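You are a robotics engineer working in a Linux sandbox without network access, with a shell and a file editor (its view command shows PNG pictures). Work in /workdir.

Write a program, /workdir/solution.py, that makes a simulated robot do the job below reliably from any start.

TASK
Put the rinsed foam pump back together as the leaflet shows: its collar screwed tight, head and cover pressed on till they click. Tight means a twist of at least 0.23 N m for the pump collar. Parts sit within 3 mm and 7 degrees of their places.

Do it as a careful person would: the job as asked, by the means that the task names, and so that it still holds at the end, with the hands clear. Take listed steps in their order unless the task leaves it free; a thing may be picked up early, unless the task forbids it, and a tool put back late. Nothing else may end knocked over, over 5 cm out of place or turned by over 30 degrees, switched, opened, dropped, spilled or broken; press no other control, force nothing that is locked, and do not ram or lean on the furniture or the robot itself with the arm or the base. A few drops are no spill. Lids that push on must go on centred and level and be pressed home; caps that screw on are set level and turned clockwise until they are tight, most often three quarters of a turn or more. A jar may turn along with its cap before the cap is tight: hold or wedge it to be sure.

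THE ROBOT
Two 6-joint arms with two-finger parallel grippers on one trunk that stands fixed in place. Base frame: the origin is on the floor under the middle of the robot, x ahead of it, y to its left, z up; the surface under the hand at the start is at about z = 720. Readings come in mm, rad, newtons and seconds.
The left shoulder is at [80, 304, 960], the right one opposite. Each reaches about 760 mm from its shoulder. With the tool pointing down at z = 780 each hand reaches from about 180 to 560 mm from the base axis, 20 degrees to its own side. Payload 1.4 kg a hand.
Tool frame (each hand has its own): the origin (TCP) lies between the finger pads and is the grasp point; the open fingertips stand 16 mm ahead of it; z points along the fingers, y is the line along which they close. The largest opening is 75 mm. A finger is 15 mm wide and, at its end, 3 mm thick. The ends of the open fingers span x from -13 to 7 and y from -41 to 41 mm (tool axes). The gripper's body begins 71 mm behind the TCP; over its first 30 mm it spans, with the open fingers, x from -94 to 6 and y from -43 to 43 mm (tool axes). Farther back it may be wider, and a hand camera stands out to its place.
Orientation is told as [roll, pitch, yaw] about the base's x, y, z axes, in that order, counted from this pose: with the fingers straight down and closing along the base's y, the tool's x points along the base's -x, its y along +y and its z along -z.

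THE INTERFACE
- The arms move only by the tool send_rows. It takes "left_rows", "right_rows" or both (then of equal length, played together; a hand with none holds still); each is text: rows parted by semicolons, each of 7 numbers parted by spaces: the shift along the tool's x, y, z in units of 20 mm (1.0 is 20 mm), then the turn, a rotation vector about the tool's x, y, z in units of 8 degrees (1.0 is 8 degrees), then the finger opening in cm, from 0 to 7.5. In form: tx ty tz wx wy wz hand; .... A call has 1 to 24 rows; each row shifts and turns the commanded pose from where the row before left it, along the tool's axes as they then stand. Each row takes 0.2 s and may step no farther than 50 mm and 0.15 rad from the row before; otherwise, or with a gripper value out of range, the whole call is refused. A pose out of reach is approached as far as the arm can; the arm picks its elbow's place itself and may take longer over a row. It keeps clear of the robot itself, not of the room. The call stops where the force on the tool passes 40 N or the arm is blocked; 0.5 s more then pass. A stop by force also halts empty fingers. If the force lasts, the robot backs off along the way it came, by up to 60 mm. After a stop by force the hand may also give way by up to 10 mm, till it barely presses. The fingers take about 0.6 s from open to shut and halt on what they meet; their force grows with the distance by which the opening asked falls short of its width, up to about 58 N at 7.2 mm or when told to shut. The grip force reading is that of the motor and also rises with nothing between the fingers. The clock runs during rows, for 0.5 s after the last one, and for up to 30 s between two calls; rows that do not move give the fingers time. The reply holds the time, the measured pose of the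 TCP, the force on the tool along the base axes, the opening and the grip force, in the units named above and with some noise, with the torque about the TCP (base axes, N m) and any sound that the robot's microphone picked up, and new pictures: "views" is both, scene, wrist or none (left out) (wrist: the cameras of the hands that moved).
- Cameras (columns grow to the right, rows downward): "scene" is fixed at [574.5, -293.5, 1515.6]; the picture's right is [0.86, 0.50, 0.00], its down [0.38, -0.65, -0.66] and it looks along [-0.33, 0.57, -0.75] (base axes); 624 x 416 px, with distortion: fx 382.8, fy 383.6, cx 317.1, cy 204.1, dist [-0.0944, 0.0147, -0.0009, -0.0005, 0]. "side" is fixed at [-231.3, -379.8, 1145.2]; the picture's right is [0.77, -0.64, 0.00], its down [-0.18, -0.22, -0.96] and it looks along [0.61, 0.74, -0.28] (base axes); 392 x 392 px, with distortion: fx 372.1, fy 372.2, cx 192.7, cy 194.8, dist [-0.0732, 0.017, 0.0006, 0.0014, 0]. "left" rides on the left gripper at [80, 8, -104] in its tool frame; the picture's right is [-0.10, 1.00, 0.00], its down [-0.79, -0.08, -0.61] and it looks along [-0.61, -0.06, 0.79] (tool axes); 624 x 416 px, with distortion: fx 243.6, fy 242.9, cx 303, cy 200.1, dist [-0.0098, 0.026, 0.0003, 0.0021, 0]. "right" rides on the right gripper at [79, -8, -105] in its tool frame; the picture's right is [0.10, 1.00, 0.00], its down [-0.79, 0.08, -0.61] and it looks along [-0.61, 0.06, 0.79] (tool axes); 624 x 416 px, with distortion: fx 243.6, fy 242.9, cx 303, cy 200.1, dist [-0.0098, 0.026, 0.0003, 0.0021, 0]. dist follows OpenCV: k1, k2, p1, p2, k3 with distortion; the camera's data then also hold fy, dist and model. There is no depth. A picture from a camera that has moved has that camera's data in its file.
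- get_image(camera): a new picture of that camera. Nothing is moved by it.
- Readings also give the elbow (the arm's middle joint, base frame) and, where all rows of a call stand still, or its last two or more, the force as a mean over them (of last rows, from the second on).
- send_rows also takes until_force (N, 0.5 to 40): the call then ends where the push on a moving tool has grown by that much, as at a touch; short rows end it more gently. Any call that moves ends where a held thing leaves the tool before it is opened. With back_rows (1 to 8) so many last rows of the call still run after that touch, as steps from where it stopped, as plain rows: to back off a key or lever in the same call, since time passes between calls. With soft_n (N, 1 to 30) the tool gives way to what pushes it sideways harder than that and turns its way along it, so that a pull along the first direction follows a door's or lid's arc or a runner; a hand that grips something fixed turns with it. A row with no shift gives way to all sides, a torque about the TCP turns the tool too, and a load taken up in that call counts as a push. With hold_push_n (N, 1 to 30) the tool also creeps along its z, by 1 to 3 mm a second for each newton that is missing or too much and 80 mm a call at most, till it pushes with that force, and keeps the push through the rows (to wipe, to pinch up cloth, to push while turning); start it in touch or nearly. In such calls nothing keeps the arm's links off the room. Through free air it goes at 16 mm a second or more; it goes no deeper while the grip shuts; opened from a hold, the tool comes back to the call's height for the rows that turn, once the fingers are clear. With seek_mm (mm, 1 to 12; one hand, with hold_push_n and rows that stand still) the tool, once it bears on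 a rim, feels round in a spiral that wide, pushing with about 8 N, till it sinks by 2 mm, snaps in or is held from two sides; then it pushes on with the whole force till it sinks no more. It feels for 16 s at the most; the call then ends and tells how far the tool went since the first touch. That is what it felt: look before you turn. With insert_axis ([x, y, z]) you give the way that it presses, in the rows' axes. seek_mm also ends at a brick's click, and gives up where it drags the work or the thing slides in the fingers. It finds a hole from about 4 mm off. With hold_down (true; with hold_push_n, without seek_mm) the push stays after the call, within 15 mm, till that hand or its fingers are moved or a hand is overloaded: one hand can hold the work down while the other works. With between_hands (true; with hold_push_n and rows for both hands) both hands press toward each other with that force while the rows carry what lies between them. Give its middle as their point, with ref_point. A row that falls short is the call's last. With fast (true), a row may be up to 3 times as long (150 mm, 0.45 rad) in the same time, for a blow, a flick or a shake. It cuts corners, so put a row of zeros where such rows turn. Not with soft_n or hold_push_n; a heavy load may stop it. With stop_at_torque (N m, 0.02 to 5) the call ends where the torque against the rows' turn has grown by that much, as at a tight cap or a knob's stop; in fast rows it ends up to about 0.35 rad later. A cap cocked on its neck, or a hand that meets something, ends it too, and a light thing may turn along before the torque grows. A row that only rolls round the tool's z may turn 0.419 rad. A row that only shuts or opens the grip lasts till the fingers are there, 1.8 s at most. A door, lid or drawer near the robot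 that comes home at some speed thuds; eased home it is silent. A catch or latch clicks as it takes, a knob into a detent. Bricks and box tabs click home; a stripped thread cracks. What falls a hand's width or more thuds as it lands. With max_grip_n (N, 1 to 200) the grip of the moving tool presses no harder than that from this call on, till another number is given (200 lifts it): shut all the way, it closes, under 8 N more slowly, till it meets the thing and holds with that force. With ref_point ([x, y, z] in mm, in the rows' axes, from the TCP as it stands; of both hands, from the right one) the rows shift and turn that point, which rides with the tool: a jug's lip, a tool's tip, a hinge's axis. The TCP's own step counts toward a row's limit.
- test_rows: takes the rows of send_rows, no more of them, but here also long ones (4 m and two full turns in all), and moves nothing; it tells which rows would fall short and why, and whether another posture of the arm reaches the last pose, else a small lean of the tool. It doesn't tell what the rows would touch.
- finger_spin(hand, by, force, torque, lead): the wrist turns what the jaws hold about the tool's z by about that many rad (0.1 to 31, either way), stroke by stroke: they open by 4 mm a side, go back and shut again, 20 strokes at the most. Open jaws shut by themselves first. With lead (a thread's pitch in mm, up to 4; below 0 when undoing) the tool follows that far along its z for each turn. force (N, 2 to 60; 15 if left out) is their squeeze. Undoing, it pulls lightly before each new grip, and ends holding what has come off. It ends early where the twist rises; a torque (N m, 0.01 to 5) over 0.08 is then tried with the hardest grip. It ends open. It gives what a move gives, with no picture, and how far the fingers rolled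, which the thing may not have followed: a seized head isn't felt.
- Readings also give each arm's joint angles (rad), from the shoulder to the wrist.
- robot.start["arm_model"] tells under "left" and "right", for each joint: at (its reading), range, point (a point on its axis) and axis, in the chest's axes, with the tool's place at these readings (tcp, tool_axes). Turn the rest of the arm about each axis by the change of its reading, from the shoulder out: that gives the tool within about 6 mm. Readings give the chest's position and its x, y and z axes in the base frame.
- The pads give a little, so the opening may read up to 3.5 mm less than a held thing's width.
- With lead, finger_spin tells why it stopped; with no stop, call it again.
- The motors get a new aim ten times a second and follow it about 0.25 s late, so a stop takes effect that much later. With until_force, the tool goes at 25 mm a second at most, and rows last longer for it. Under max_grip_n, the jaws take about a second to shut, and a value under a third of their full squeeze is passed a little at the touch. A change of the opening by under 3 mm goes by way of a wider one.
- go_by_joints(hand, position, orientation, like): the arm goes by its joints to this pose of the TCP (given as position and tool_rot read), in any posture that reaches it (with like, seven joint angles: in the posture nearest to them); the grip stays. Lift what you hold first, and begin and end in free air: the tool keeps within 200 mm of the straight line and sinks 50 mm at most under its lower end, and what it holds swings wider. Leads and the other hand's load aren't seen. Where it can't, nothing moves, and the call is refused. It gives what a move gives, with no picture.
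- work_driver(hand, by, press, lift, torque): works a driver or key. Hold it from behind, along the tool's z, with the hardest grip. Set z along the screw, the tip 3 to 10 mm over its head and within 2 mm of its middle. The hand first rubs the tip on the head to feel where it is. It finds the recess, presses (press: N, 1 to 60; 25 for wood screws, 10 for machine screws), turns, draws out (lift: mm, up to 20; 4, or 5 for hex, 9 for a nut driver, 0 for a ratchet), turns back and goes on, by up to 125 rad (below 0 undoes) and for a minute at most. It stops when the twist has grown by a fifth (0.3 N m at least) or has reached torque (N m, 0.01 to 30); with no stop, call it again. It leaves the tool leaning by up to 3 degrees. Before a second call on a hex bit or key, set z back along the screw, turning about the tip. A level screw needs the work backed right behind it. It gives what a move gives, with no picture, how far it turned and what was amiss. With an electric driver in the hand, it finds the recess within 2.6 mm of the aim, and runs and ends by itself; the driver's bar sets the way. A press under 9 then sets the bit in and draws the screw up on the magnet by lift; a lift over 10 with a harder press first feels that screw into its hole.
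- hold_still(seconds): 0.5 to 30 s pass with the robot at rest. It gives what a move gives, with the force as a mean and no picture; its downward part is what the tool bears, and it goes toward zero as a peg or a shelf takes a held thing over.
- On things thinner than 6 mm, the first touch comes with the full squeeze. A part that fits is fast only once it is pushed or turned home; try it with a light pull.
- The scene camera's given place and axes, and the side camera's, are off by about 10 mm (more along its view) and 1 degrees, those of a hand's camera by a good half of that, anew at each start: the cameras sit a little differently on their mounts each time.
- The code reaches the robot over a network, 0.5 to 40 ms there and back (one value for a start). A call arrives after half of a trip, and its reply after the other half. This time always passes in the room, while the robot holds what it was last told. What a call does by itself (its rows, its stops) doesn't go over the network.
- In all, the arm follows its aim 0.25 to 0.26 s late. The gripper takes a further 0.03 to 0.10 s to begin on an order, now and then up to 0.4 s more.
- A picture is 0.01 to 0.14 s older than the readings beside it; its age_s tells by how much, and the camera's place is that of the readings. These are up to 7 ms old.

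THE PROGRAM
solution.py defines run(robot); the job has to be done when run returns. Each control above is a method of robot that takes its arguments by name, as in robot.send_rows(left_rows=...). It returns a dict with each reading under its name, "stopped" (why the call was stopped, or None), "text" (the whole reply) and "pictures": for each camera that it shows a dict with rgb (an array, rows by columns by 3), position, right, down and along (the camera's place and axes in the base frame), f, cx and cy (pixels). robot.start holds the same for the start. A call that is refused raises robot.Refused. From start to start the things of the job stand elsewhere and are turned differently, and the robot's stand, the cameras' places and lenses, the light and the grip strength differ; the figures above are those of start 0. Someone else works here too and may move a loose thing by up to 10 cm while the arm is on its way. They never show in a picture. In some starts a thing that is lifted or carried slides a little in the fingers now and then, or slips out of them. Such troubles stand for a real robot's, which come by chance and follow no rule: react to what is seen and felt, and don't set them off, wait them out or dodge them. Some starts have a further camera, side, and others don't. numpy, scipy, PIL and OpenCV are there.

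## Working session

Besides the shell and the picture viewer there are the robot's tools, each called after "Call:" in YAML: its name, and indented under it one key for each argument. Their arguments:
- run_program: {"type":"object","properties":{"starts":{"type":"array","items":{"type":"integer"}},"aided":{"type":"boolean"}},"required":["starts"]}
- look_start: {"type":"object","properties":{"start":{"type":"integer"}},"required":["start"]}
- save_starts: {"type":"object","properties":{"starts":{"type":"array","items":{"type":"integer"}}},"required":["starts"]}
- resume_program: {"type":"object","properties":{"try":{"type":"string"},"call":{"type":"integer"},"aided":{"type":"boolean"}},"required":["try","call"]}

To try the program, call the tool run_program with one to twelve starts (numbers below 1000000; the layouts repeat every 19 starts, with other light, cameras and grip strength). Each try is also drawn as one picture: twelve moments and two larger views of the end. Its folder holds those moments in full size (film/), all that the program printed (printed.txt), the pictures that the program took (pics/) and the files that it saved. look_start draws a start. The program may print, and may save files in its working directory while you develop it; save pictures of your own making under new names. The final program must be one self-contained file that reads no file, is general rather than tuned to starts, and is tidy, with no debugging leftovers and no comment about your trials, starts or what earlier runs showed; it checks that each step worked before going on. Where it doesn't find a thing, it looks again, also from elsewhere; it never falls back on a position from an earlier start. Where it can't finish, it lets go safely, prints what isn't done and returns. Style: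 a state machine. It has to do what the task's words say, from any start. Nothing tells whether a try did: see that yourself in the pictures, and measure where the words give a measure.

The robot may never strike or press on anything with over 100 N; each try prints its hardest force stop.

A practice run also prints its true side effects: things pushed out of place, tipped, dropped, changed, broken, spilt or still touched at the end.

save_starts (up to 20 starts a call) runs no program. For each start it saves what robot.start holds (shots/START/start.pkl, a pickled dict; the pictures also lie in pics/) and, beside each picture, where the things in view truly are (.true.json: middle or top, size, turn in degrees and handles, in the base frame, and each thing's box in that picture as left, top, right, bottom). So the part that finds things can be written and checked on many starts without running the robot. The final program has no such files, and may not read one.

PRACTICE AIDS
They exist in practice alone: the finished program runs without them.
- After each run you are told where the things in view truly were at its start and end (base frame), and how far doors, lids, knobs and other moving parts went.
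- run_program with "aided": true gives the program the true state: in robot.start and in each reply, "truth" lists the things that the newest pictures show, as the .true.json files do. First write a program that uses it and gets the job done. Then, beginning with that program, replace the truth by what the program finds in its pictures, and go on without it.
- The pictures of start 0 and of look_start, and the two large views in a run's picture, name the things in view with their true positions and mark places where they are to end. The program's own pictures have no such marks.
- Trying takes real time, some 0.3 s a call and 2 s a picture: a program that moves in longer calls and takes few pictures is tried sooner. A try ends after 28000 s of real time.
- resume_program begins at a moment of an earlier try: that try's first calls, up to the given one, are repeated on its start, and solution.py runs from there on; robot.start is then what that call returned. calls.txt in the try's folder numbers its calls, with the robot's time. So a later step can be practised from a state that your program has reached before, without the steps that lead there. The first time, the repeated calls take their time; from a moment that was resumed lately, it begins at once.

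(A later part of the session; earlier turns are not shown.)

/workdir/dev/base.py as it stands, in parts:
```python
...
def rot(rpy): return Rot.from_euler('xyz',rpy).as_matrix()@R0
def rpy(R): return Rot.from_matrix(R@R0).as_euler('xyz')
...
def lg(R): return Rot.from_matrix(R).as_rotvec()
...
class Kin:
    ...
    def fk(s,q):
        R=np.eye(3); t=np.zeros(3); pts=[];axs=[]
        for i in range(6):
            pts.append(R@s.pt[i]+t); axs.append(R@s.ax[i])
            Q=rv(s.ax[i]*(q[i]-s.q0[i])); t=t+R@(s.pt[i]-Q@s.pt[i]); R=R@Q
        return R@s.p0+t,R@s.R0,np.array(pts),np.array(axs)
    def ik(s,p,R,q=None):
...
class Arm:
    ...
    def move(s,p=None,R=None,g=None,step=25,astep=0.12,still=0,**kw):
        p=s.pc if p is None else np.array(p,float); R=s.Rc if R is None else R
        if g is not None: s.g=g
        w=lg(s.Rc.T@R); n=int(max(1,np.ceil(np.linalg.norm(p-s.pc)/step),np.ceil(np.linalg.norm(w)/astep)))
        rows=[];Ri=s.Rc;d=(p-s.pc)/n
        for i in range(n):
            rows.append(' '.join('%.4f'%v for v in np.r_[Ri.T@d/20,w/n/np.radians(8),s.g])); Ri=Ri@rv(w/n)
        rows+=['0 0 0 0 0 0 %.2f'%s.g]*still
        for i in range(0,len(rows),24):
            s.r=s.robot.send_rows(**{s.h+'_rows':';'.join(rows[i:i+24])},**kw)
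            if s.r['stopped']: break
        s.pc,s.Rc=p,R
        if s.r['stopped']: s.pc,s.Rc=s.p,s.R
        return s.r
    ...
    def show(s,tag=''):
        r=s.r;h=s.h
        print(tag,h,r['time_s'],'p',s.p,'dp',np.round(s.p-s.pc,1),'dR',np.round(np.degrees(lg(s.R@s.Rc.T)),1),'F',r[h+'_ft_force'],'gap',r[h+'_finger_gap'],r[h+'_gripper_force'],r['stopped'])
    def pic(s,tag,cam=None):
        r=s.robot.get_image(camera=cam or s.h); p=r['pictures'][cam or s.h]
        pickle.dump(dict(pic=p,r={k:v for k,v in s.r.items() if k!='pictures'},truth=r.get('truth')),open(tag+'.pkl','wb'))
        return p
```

View /workdir/pics/leaf.png

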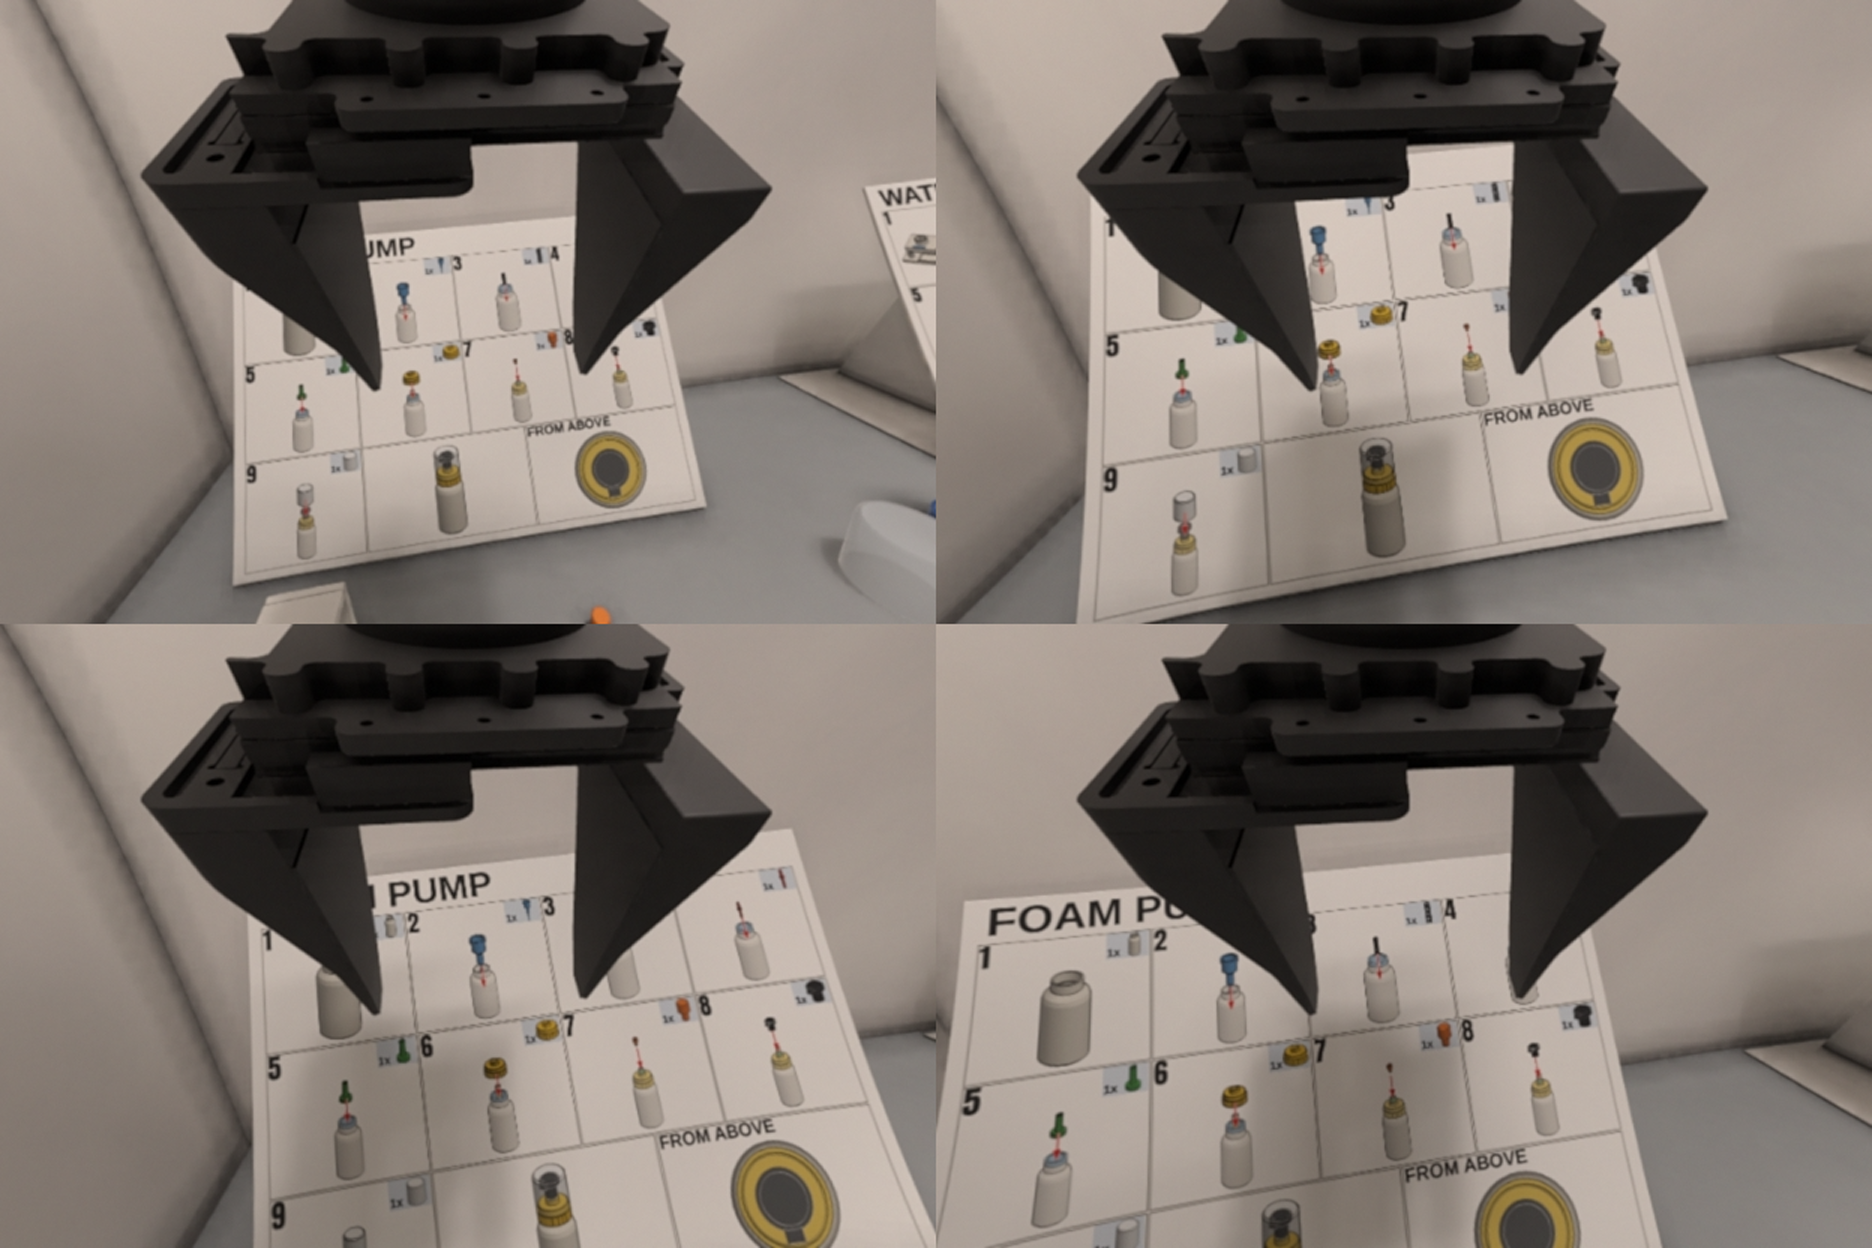

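```bash
cd /workdir; cat > dev/mont.py <<'EOF'
import pickle,cv2,numpy as np,sys
def mont(ims,out,cols=3,s=1,labels=None):
    ims=[np.ascontiguousarray(i) for i in ims]
    ims=[cv2.resize(i,None,fx=s,fy=s,interpolation=cv2.INTER_CUBIC) for i in ims]
    H=max(i.shape[0] for i in ims);W=max(i.shape[1] for i in ims)
    ims=[cv2.copyMakeBorder(i,0,H-i.shape[0],0,W-i.shape[1],cv2.BORDER_CONSTANT) for i in ims]
    if labels:
        for i,l in zip(ims,labels): cv2.putText(i,str(l),(4,16),0,0.5,(0,255,255),1)
    while len(ims)%cols: ims.append(np.zeros_like(ims[0]))
    cv2.imwrite(out,np.vstack([np.hstack(ims[j:j+cols]) for j in range(0,len(ims),cols)]))
def load(f): return pickle.load(open(f,'rb'))
EOF
python3 -c "
import sys; sys.path.insert(0,'dev')
from mont import *
ns=['collar1','collar2','cover2','spring1','mesh1','head1','piston1','barrel1','barrel2','pin0','pin1','bottle0']
mont([load(f'runs/004_start0/{n}.pkl')['pic']['rgb'][::-1,::-1,::-1][130:390,170:470] for n in ns],'pics/m.png',4,1.6,ns)
"
```

```text
(no output)
```

View /workdir/pics/m.png

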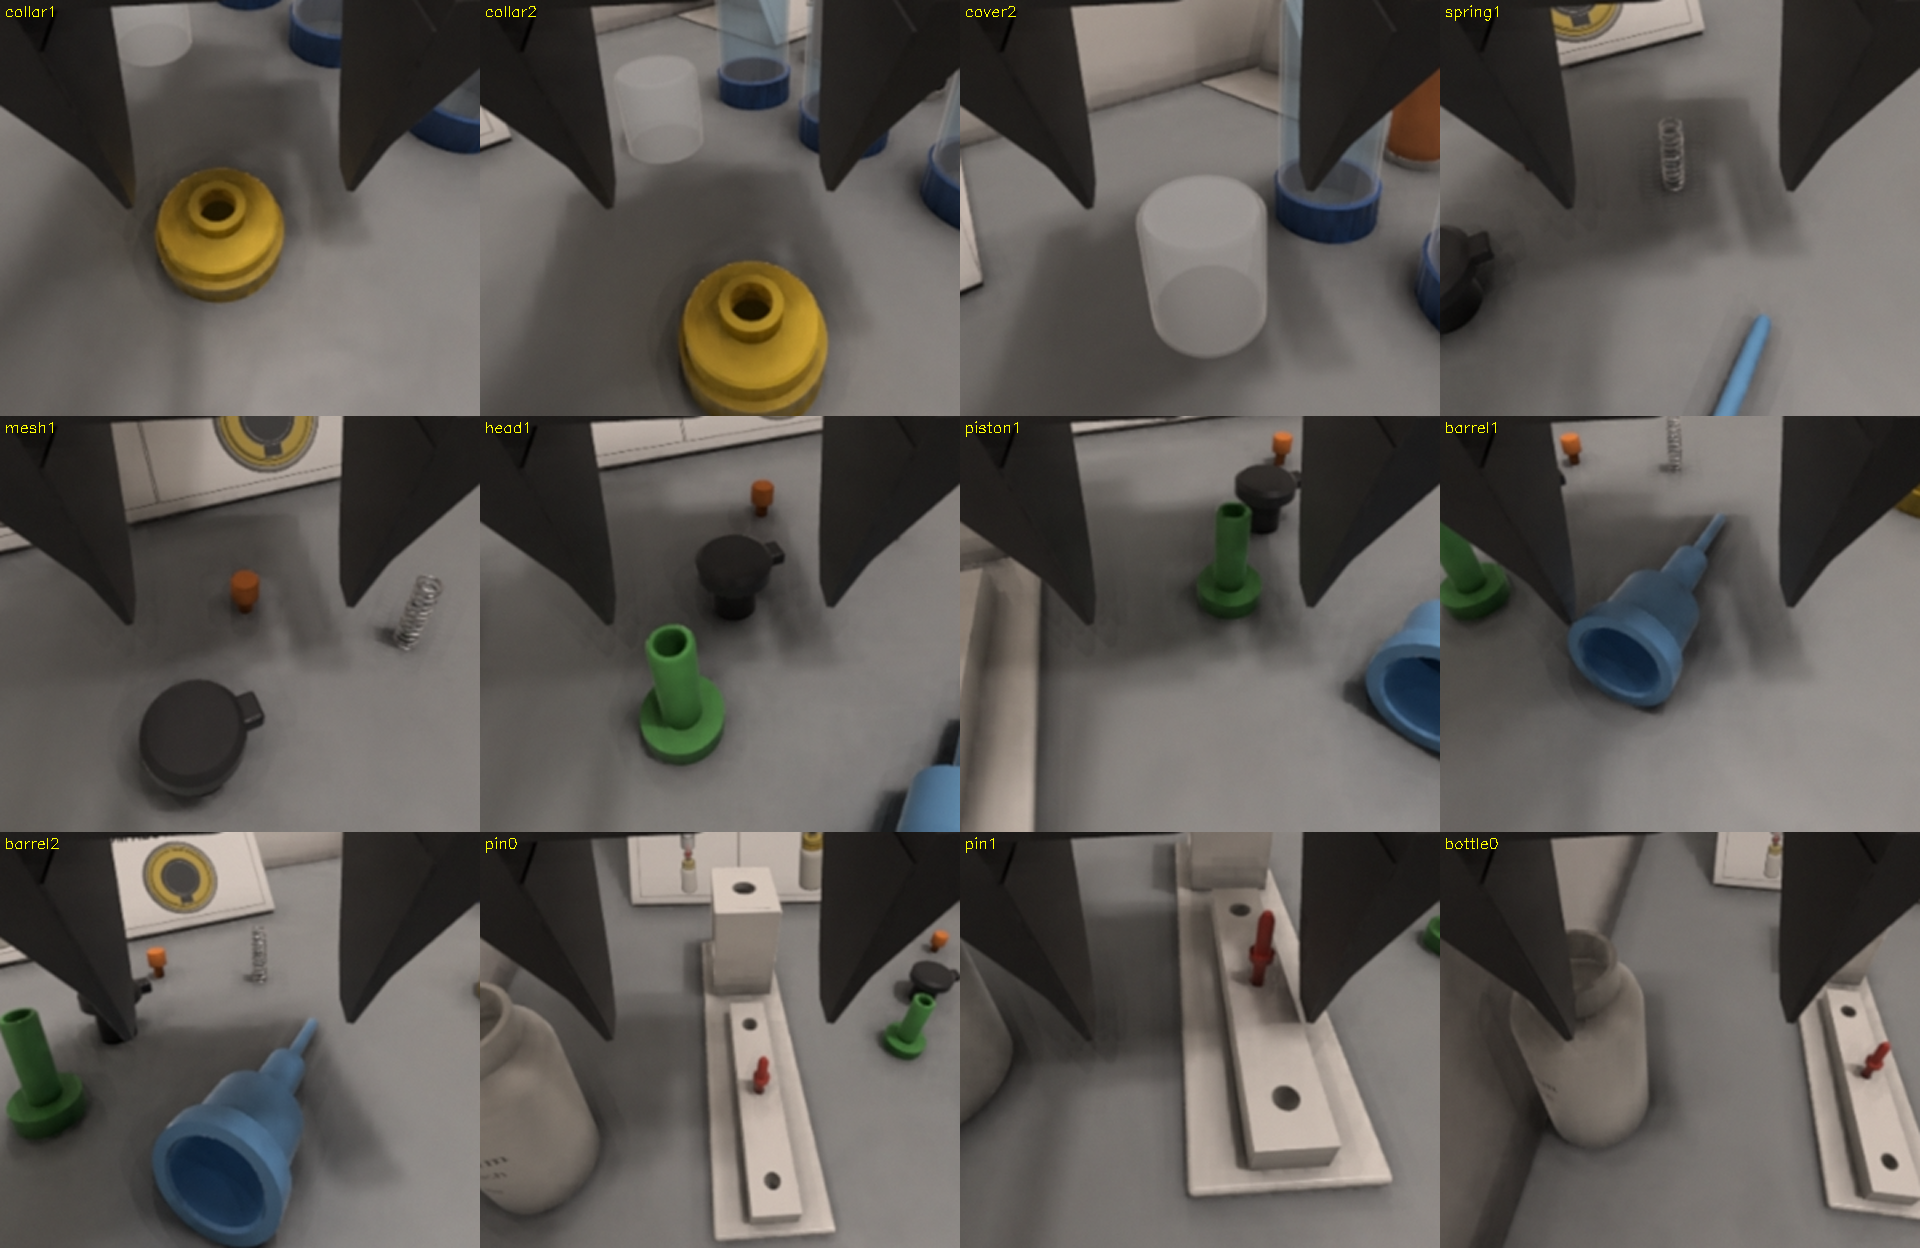

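```bash
cd /workdir; python3 -c "
import sys; sys.path.insert(0,'dev')
from mont import *
d=load('runs/004_start0/collar0.pkl'); print(d['truth'][:2]); print({k:v for k,v in d['pic'].items() if k!='rgb'})
def proj(p,X):
    R=np.array([p['right'],p['down'],p['along']]); Y=(np.atleast_2d(X)-p['position'])@R.T
    K=np.array([[p['f'],0,p['cx']],[0,p['fy'],p['cy']],[0,0,1]])
    return cv2.projectPoints(Y,np.zeros(3),np.zeros(3),K,np.array(p['dist'],float))[0][:,0]
import json,glob
ims=[]
for s in [1,3,8,10,12,14]:
    st=load(f'shots/{s}/start.pkl'); p=st['pictures']['left']; im=cv2.resize(p['rgb'][:,:,::-1],None,fx=1,fy=1)
    for t in json.load(open(f'shots/{s}/pics/000_left.true.json'))['things']:
        u=proj(p,np.array(t['centre']))[0]; cv2.circle(im,tuple(map(int,u)),2,(255,0,255),-1)
    ims.append(im[::-1,::-1])
mont(ims,'pics/m.png',3,1,[1,3,8,10,12,14])
"
```

```text
[{'name': 'pump bottle', 'centre': [304.0, 473.0, 779.0], 'size': [58.0, 58.0, 118.0], 'yaw': -115.0, 'tilt': 0, 'foot_top_z': [720.0, 838.0]}, {'name': 'pump barrel', 'centre': [323.0, 160.0, 732.0], 'size': [38.0, 38.0, 114.0], 'yaw': 41.0, 'tilt': 80, 'foot_top_z': [696.0, 768.0]}]
{'position': array([254.7,  45.8, 995.1]), 'right': array([ 0.5727,  0.8198, -0.    ]), 'down': array([ 0.6454, -0.4507,  0.6167]), 'along': array([ 0.5057, -0.3532, -0.7871]), 'f': 243.6, 'cx': 303.0, 'cy': 200.1, 'fy': 242.9, 'dist': array([-0.0098,  0.026 ,  0.0003,  0.0021,  0.    ]), 'model': 'radial', 'age_s': 0.073}
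```

View /workdir/pics/m.png

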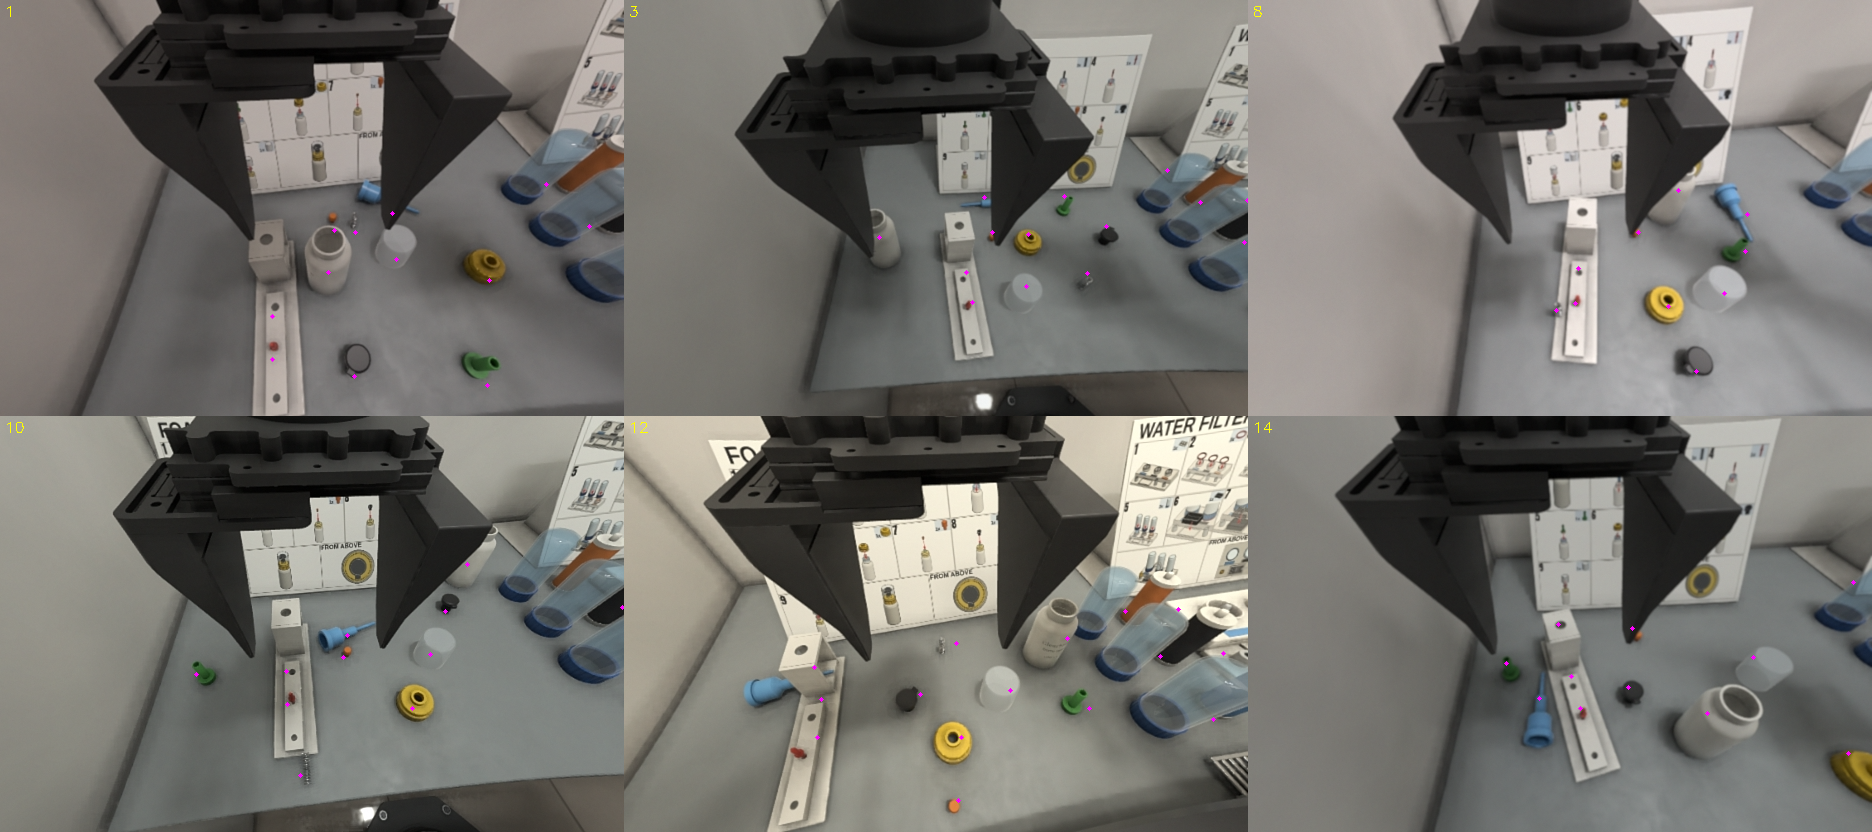

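```bash
cd /workdir; python3 -c "
import sys; sys.path.insert(0,'dev')
from mont import *; from base import *
np.set_printoptions(suppress=True,linewidth=200)
for s in range(19):
    st=load(f'shots/{s}/start.pkl')
    for h in ('left','right'):
        p=st['pictures'][h]; R=rot(st[h+'_tool_rot'])
        print(s,h,np.round(R.T@(p['position']-st[h+'_position']),1),np.round(R.T@p['along'],2),np.round(R.T@p['right'],2),p['f'],p['cx'],p['cy'],p['dist'][:2],p['model'],p['rgb'].shape, np.round(st['arm_model'][h]['point'][0]))
"; python3 -c "
import sys; sys.path.insert(0,'/workdir/dev')
from mont import *
ss=[2,4,5,6,7,9,11,13,15,16,17,18]
mont([load(f'/workdir/shots/{s}/start.pkl')['pictures']['left']['rgb'][::-1,::-1,::-1] for s in ss],'/workdir/pics/m.png',3,1,ss)
"
```

```text
0 left [  79.6    7.3 -105.1] [-0.61 -0.06  0.79] [-0.1  1.  -0. ] 243.6 303.0 200.1 [-0.0098  0.026 ] radial (416, 624, 3) [ 60. 300. -41.]
0 right [  79.1   -8.4 -104.1] [-0.61  0.06  0.79] [ 0.1  1.  -0. ] 243.6 303.0 200.1 [-0.0098  0.026 ] radial (416, 624, 3) [  60. -300.  -41.]
1 left [  79.     8.6 -105.9] [-0.61 -0.06  0.79] [-0.1  1.   0. ] 243.6 303.0 200.1 [-0.0098  0.026 ] radial (416, 624, 3) [ 60. 300. -41.]
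1 right [  78.8   -7.6 -104.1] [-0.61  0.06  0.79] [0.1 1.  0. ] 243.6 303.0 200.1 [-0.0098  0.026 ] radial (416, 624, 3) [  60. -300.  -41.]
2 left [  80.2    7.5 -105.8] [-0.61 -0.06  0.79] [-0.1  1.  -0. ] 243.6 303.0 200.1 [-0.0098  0.026 ] radial (416, 624, 3) [ 60. 300. -41.]
2 right [  79.8   -7.6 -104.4] [-0.61  0.06  0.79] [0.1 1.  0. ] 243.6 303.0 200.1 [-0.0098  0.026 ] radial (416, 624, 3) [  60. -300.  -41.]
3 left [  79.4    6.9 -105.6] [-0.61 -0.06  0.79] [-0.1  1.   0. ] 243.6 303.0 200.1 [-0.0098  0.026 ] radial (416, 624, 3) [ 60. 300. -41.]
3 right [  79.7   -8.1 -104.2] [-0.61  0.06  0.79] [0.1 1.  0. ] 243.6 303.0 200.1 [-0.0098  0.026 ] radial (416, 624, 3) [  60. -300.  -41.]
4 left [  79.7    7.5 -105.7] [-0.61 -0.06  0.79] [-0.1  1.   0. ] 243.6 303.0 200.1 [-0.0098  0.026 ] radial (416, 624, 3) [ 60. 300. -41.]
4 right [  79.5   -7.6 -104.2] [-0.61  0.06  0.79] [0.1 1.  0. ] 243.6 303.0 200.1 [-0.0098  0.026 ] radial (416, 624, 3) [  60. -300.  -41.]
5 left [  78.5    8.  -105.6] [-0.61 -0.06  0.79] [-0.1  1.   0. ] 243.6 303.0 200.1 [-0.0098  0.026 ] radial (416, 624, 3) [ 60. 300. -41.]
5 right [  78.9   -8.  -104.1] [-0.61  0.06  0.79] [0.1 1.  0. ] 243.6 303.0 200.1 [-0.0098  0.026 ] radial (416, 624, 3) [  60. -300.  -41.]
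6 left [  78.5    7.3 -105.8] [-0.61 -0.06  0.79] [-0.1  1.  -0. ] 243.6 303.0 200.1 [-0.0098  0.026 ] radial (416, 624, 3) [ 60. 300. -41.]
6 right [  79.3   -8.  -104.6] [-0.61  0.06  0.79] [0.1 1.  0. ] 243.6 303.0 200.1 [-0.0098  0.026 ] radial (416, 624, 3) [  60. -300.  -41.]
7 left [  78.8    8.2 -105.5] [-0.61 -0.06  0.79] [-0.1  1.  -0. ] 243.6 303.0 200.1 [-0.0098  0.026 ] radial (416, 624, 3) [ 60. 300. -41.]
7 right [  78.9   -7.9 -104.4] [-0.61  0.06  0.79] [ 0.1  1.  -0. ] 243.6 303.0 200.1 [-0.0098  0.026 ] radial (416, 624, 3) [  60. -300.  -41.]
8 left [  76.8    7.  -102.5] [-0.61 -0.06  0.79] [-0.09  1.    0.  ] 243.6 303.0 200.1 [-0.0098  0.026 ] radial (416, 624, 3) [ 60. 300. -41.]
8 right [  79.6   -8.1 -104.3] [-0.61  0.06  0.79] [ 0.1  1.  -0. ] 243.6 303.0 200.1 [-0.0098  0.026 ] radial (416, 624, 3) [  60. -300.  -41.]
9 left [  79.5    7.2 -105.7] [-0.61 -0.06  0.79] [-0.1  1.   0. ] 243.6 303.0 200.1 [-0.0098  0.026 ] radial (416, 624, 3) [ 60. 300. -41.]
9 right [  79.6   -7.9 -104.4] [-0.61  0.06  0.79] [ 0.1  1.  -0. ] 243.6 303.0 200.1 [-0.0098  0.026 ] radial (416, 624, 3) [  60. -300.  -41.]
10 left [  78.4    8.3 -105.9] [-0.61 -0.06  0.79] [-0.1  1.  -0. ] 243.6 303.0 200.1 [-0.0098  0.026 ] radial (416, 624, 3) [ 60. 300. -41.]
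10 right [  78.5   -8.7 -104.1] [-0.61  0.06  0.79] [ 0.1  1.  -0. ] 243.6 303.0 200.1 [-0.0098  0.026 ] radial (416, 624, 3) [  60. -300.  -41.]
11 left [  78.6    8.2 -105.9] [-0.61 -0.06  0.79] [-0.1  1.   0. ] 243.6 303.0 200.1 [-0.0098  0.026 ] radial (416, 624, 3) [ 60. 300. -41.]
11 right [  78.7   -7.8 -104.4] [-0.61  0.06  0.79] [ 0.1  1.  -0. ] 243.6 303.0 200.1 [-0.0098  0.026 ] radial (416, 624, 3) [  60. -300.  -41.]
12 left [  78.4    7.6 -105.6] [-0.61 -0.06  0.79] [-0.1  1.   0. ] 243.6 303.0 200.1 [-0.0098  0.026 ] radial (416, 624, 3) [ 60. 300. -41.]
12 right [  79.1   -8.3 -104.1] [-0.61  0.06  0.79] [0.1 1.  0. ] 243.6 303.0 200.1 [-0.0098  0.026 ] radial (416, 624, 3) [  60. -300.  -41.]
13 left [  79.1    7.1 -106. ] [-0.61 -0.06  0.79] [-0.1  1.   0. ] 243.6 303.0 200.1 [-0.0098  0.026 ] radial (416, 624, 3) [ 60. 300. -41.]
13 right [  79.6   -8.3 -104.4] [-0.61  0.06  0.79] [ 0.1  1.  -0. ] 243.6 303.0 200.1 [-0.0098  0.026 ] radial (416, 624, 3) [  60. -300.  -41.]
14 left [  79.     6.8 -105.5] [-0.61 -0.06  0.79] [-0.1  1.  -0. ] 243.6 303.0 200.1 [-0.0098  0.026 ] radial (416, 624, 3) [ 60. 300. -41.]
14 right [  79.5   -8.2 -104.1] [-0.61  0.06  0.79] [ 0.1  1.  -0. ] 243.6 303.0 200.1 [-0.0098  0.026 ] radial (416, 624, 3) [  60. -300.  -41.]
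15 left [  78.5    8.2 -105.6] [-0.61 -0.06  0.79] [-0.1  1.  -0. ] 243.6 303.0 200.1 [-0.0098  0.026 ] radial (416, 624, 3) [ 60. 300. -41.]
15 right [  78.8   -7.9 -104.2] [-0.61  0.06  0.79] [ 0.1  1.  -0. ] 243.6 303.0 200.1 [-0.0098  0.026 ] radial (416, 624, 3) [  60. -300.  -41.]
16 left [  79.7    8.5 -106. ] [-0.61 -0.06  0.79] [-0.1  1.   0. ] 243.6 303.0 200.1 [-0.0098  0.026 ] radial (416, 624, 3) [ 60. 300. -41.]
16 right [  78.8   -7.4 -104.4] [-0.61  0.06  0.79] [0.1 1.  0. ] 243.6 303.0 200.1 [-0.0098  0.026 ] radial (416, 624, 3) [  60. -300.  -41.]
17 left [  78.3    7.6 -105.6] [-0.61 -0.06  0.79] [-0.1  1.   0. ] 243.6 303.0 200.1 [-0.0098  0.026 ] radial (416, 624, 3) [ 60. 300. -41.]
17 right [  79.1   -8.  -103.8] [-0.61  0.06  0.79] [0.1 1.  0. ] 243.6 303.0 200.1 [-0.0098  0.026 ] radial (416, 624, 3) [  60. -300.  -41.]
18 left [  78.3    7.6 -105.6] [-0.61 -0.06  0.79] [-0.1  1.  -0. ] 243.6 303.0 200.1 [-0.0098  0.026 ] radial (416, 624, 3) [ 60. 300. -41.]
18 right [  79.1   -8.2 -104.5] [-0.61  0.06  0.79] [0.1 1.  0. ] 243.6 303.0 200.1 [-0.0098  0.026 ] radial (416, 624, 3) [  60. -300.  -41.]
```

View /workdir/pics/m.png

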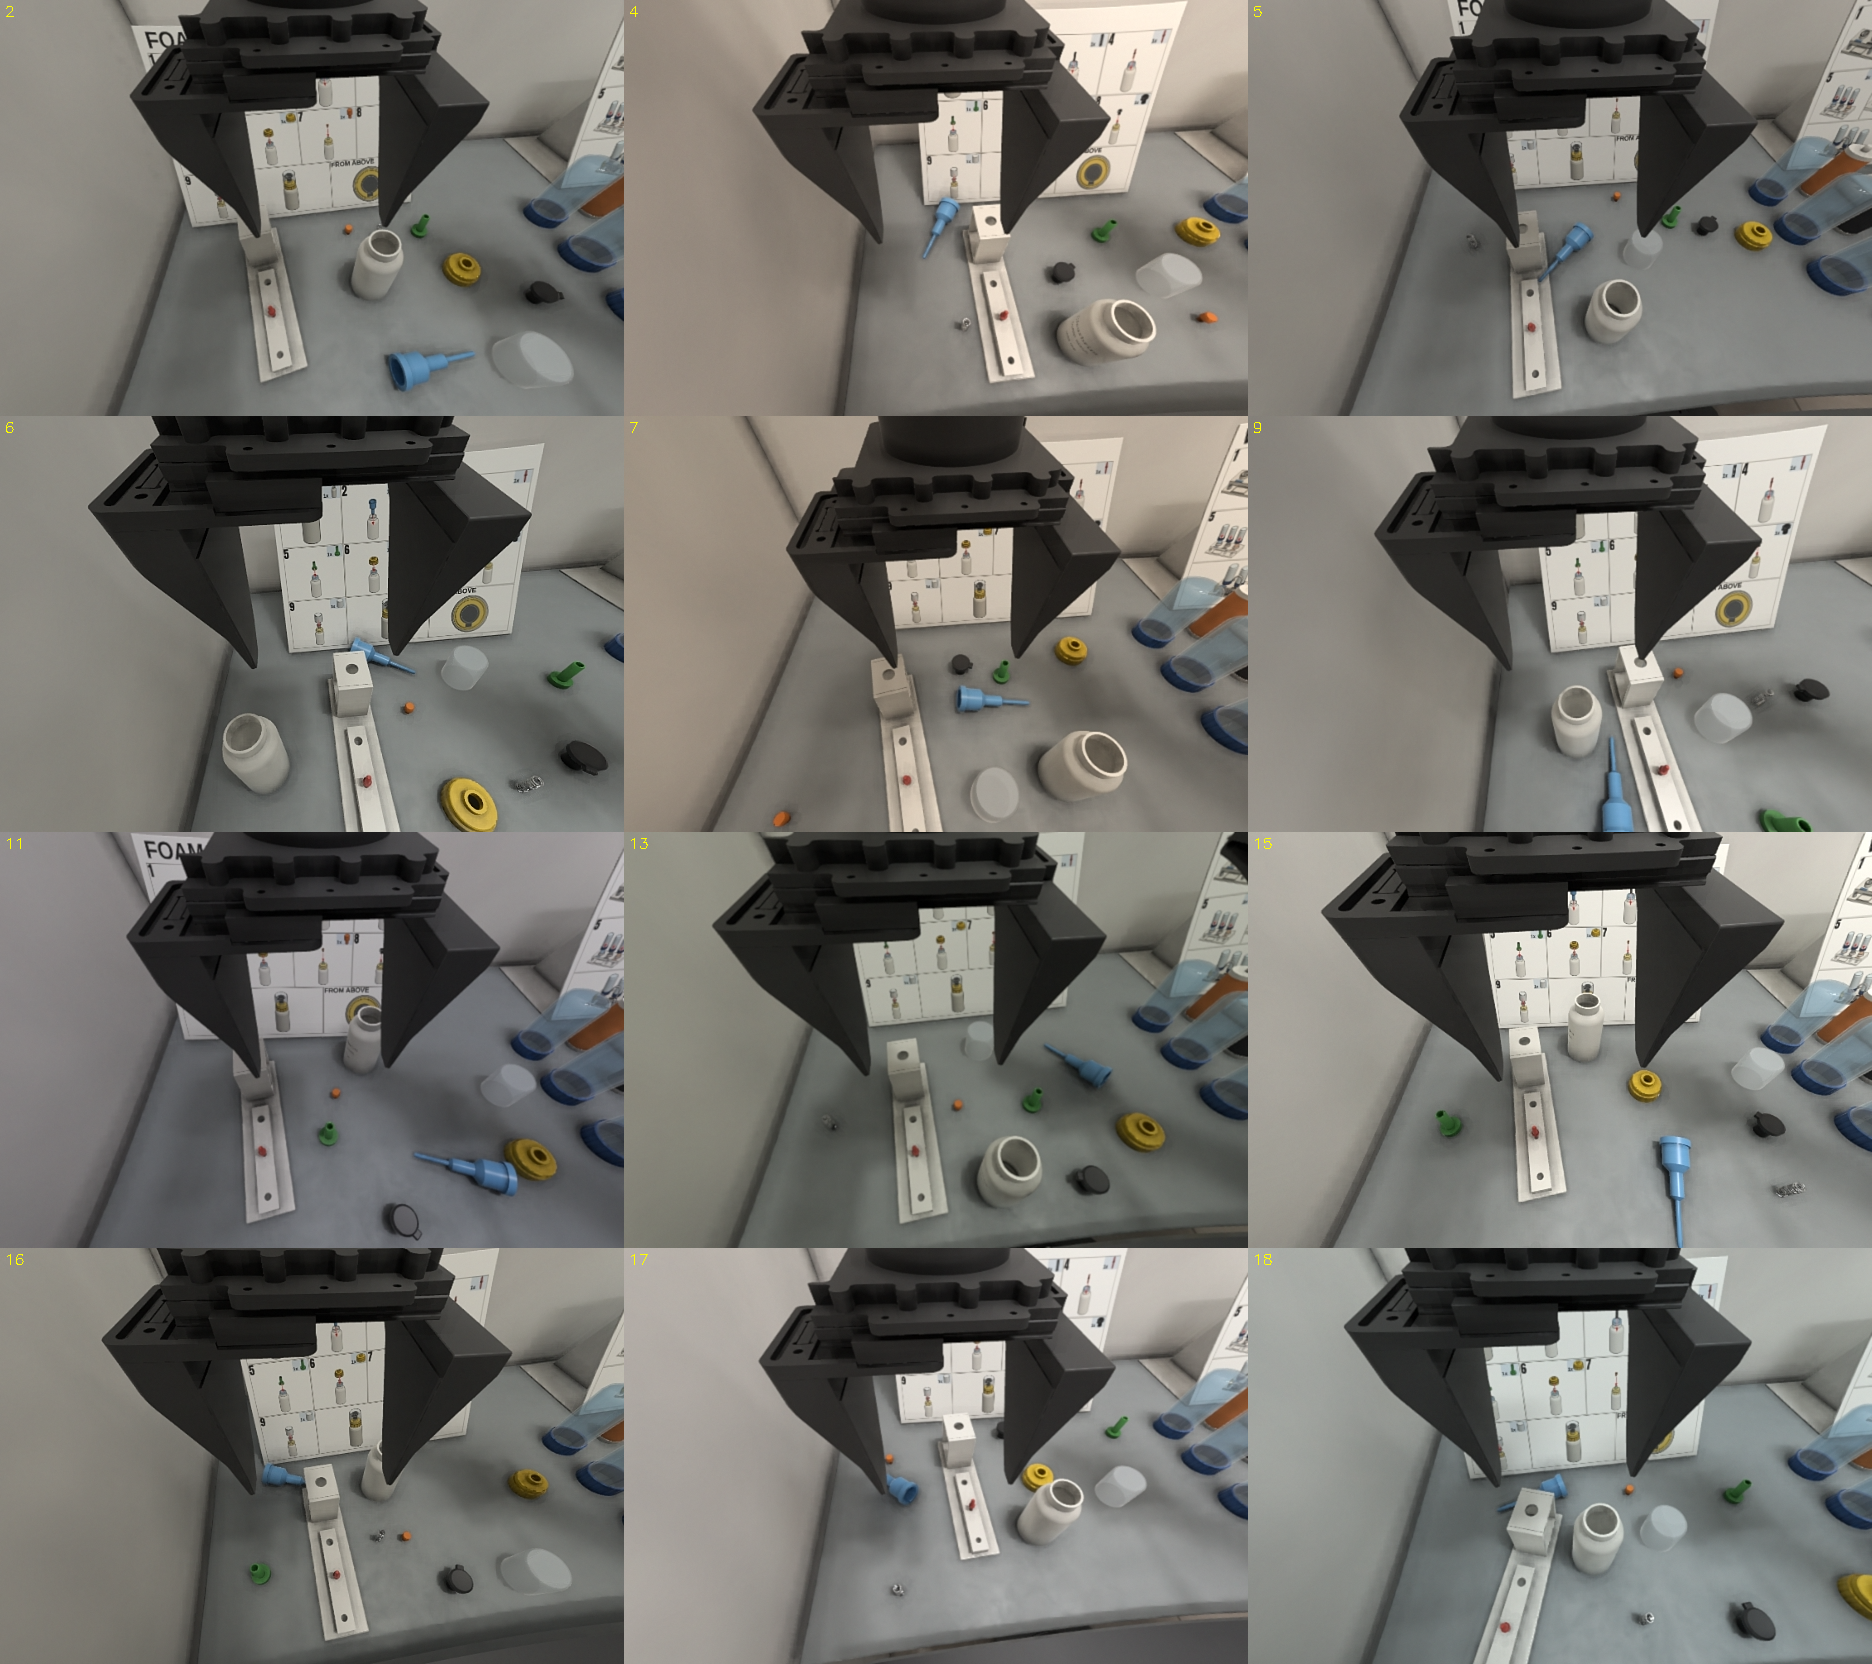

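```bash
cd /workdir; python3 - <<'EOF'
import re
s=open('dev/base.py').read()
s=s.replace("""        w=lg(s.Rc.T@R); n=""","""        q,ok,m=s.kin.ik(p,R,s.q)
        if not ok or m<0.03:
            print('UNREACHABLE',s.h,p,rpy(R)); return None
        w=lg(s.Rc.T@R); n=""")
open('dev/base.py','w').write(s)
EOF
cat > solution.py <<'EOF'
import sys; sys.path.insert(0,'/workdir/dev')
from base import *
def run(robot):
    T={t['name'].split()[-1]:t for t in robot.start['truth']}
    pickle.dump(robot.start,open('start.pkl','wb'))
    L=Arm(robot,'left'); R=Arm(robot,'right')
    R.move([250,-330,970],rot([0,0,0])); R.show()
    L.move([300,250,900],rot([0,0,0]))
    for g in (7.5,5,2.5,0):
        L.move(g=g,still=4); L.show(); L.pic('gap%d'%(g*10))
    rng=np.random.default_rng(1)
    for A,sg in ((L,1),(R,-1)):
        k=0
        while k<(36 if sg>0 else 14):
            p=np.array([rng.uniform(180,450),rng.uniform(-20,380) if sg>0 else rng.uniform(-50,120),rng.uniform(885,960)])
            az=np.arctan2(p[1]-300*sg,p[0]-60)
            look=np.arctan2(200-p[1],520-p[0])
            Rt=rot([rng.normal()*0.15,rng.uniform(-0.35,0.25),look+rng.normal()*0.5])
            q,ok,m=A.kin.ik(p,Rt,A.q)
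            if not ok or m<0.15: continue
            if np.linalg.norm(A.kin.fk(q)[2][:,1].max())>430: continue
            A.move(p,Rt,g=0,step=40); A.show(); A.pic('%s%02d'%(A.h,k)); k+=1
        A.move([250,330*sg,970],rot([0,0,0]))
    # the hands look at each other
    L.move([330,60,900],rot([0,0,0]),g=4)
    R.move([330,-150,930],rot([0,-0.8,np.pi/2]),g=7.5); R.show()
    R.move([330,-60,900],rot([0,-0.8,np.pi/2]),g=7.5); R.show(); R.pic('see0'); L.pic('see0L')
    L.move([330,60,900],rot([0,0,-0.8]),g=4); R.pic('see1')
    L.move([330,90,900],rot([0,0,-np.pi/2]),g=4); R.pic('see2'); L.pic('see2L')
    L.move([330,90,900],rot([0,0,0]),g=4); R.pic('see3','scene');R.pic('see4','side')
EOF
```

```text
(no output)
```

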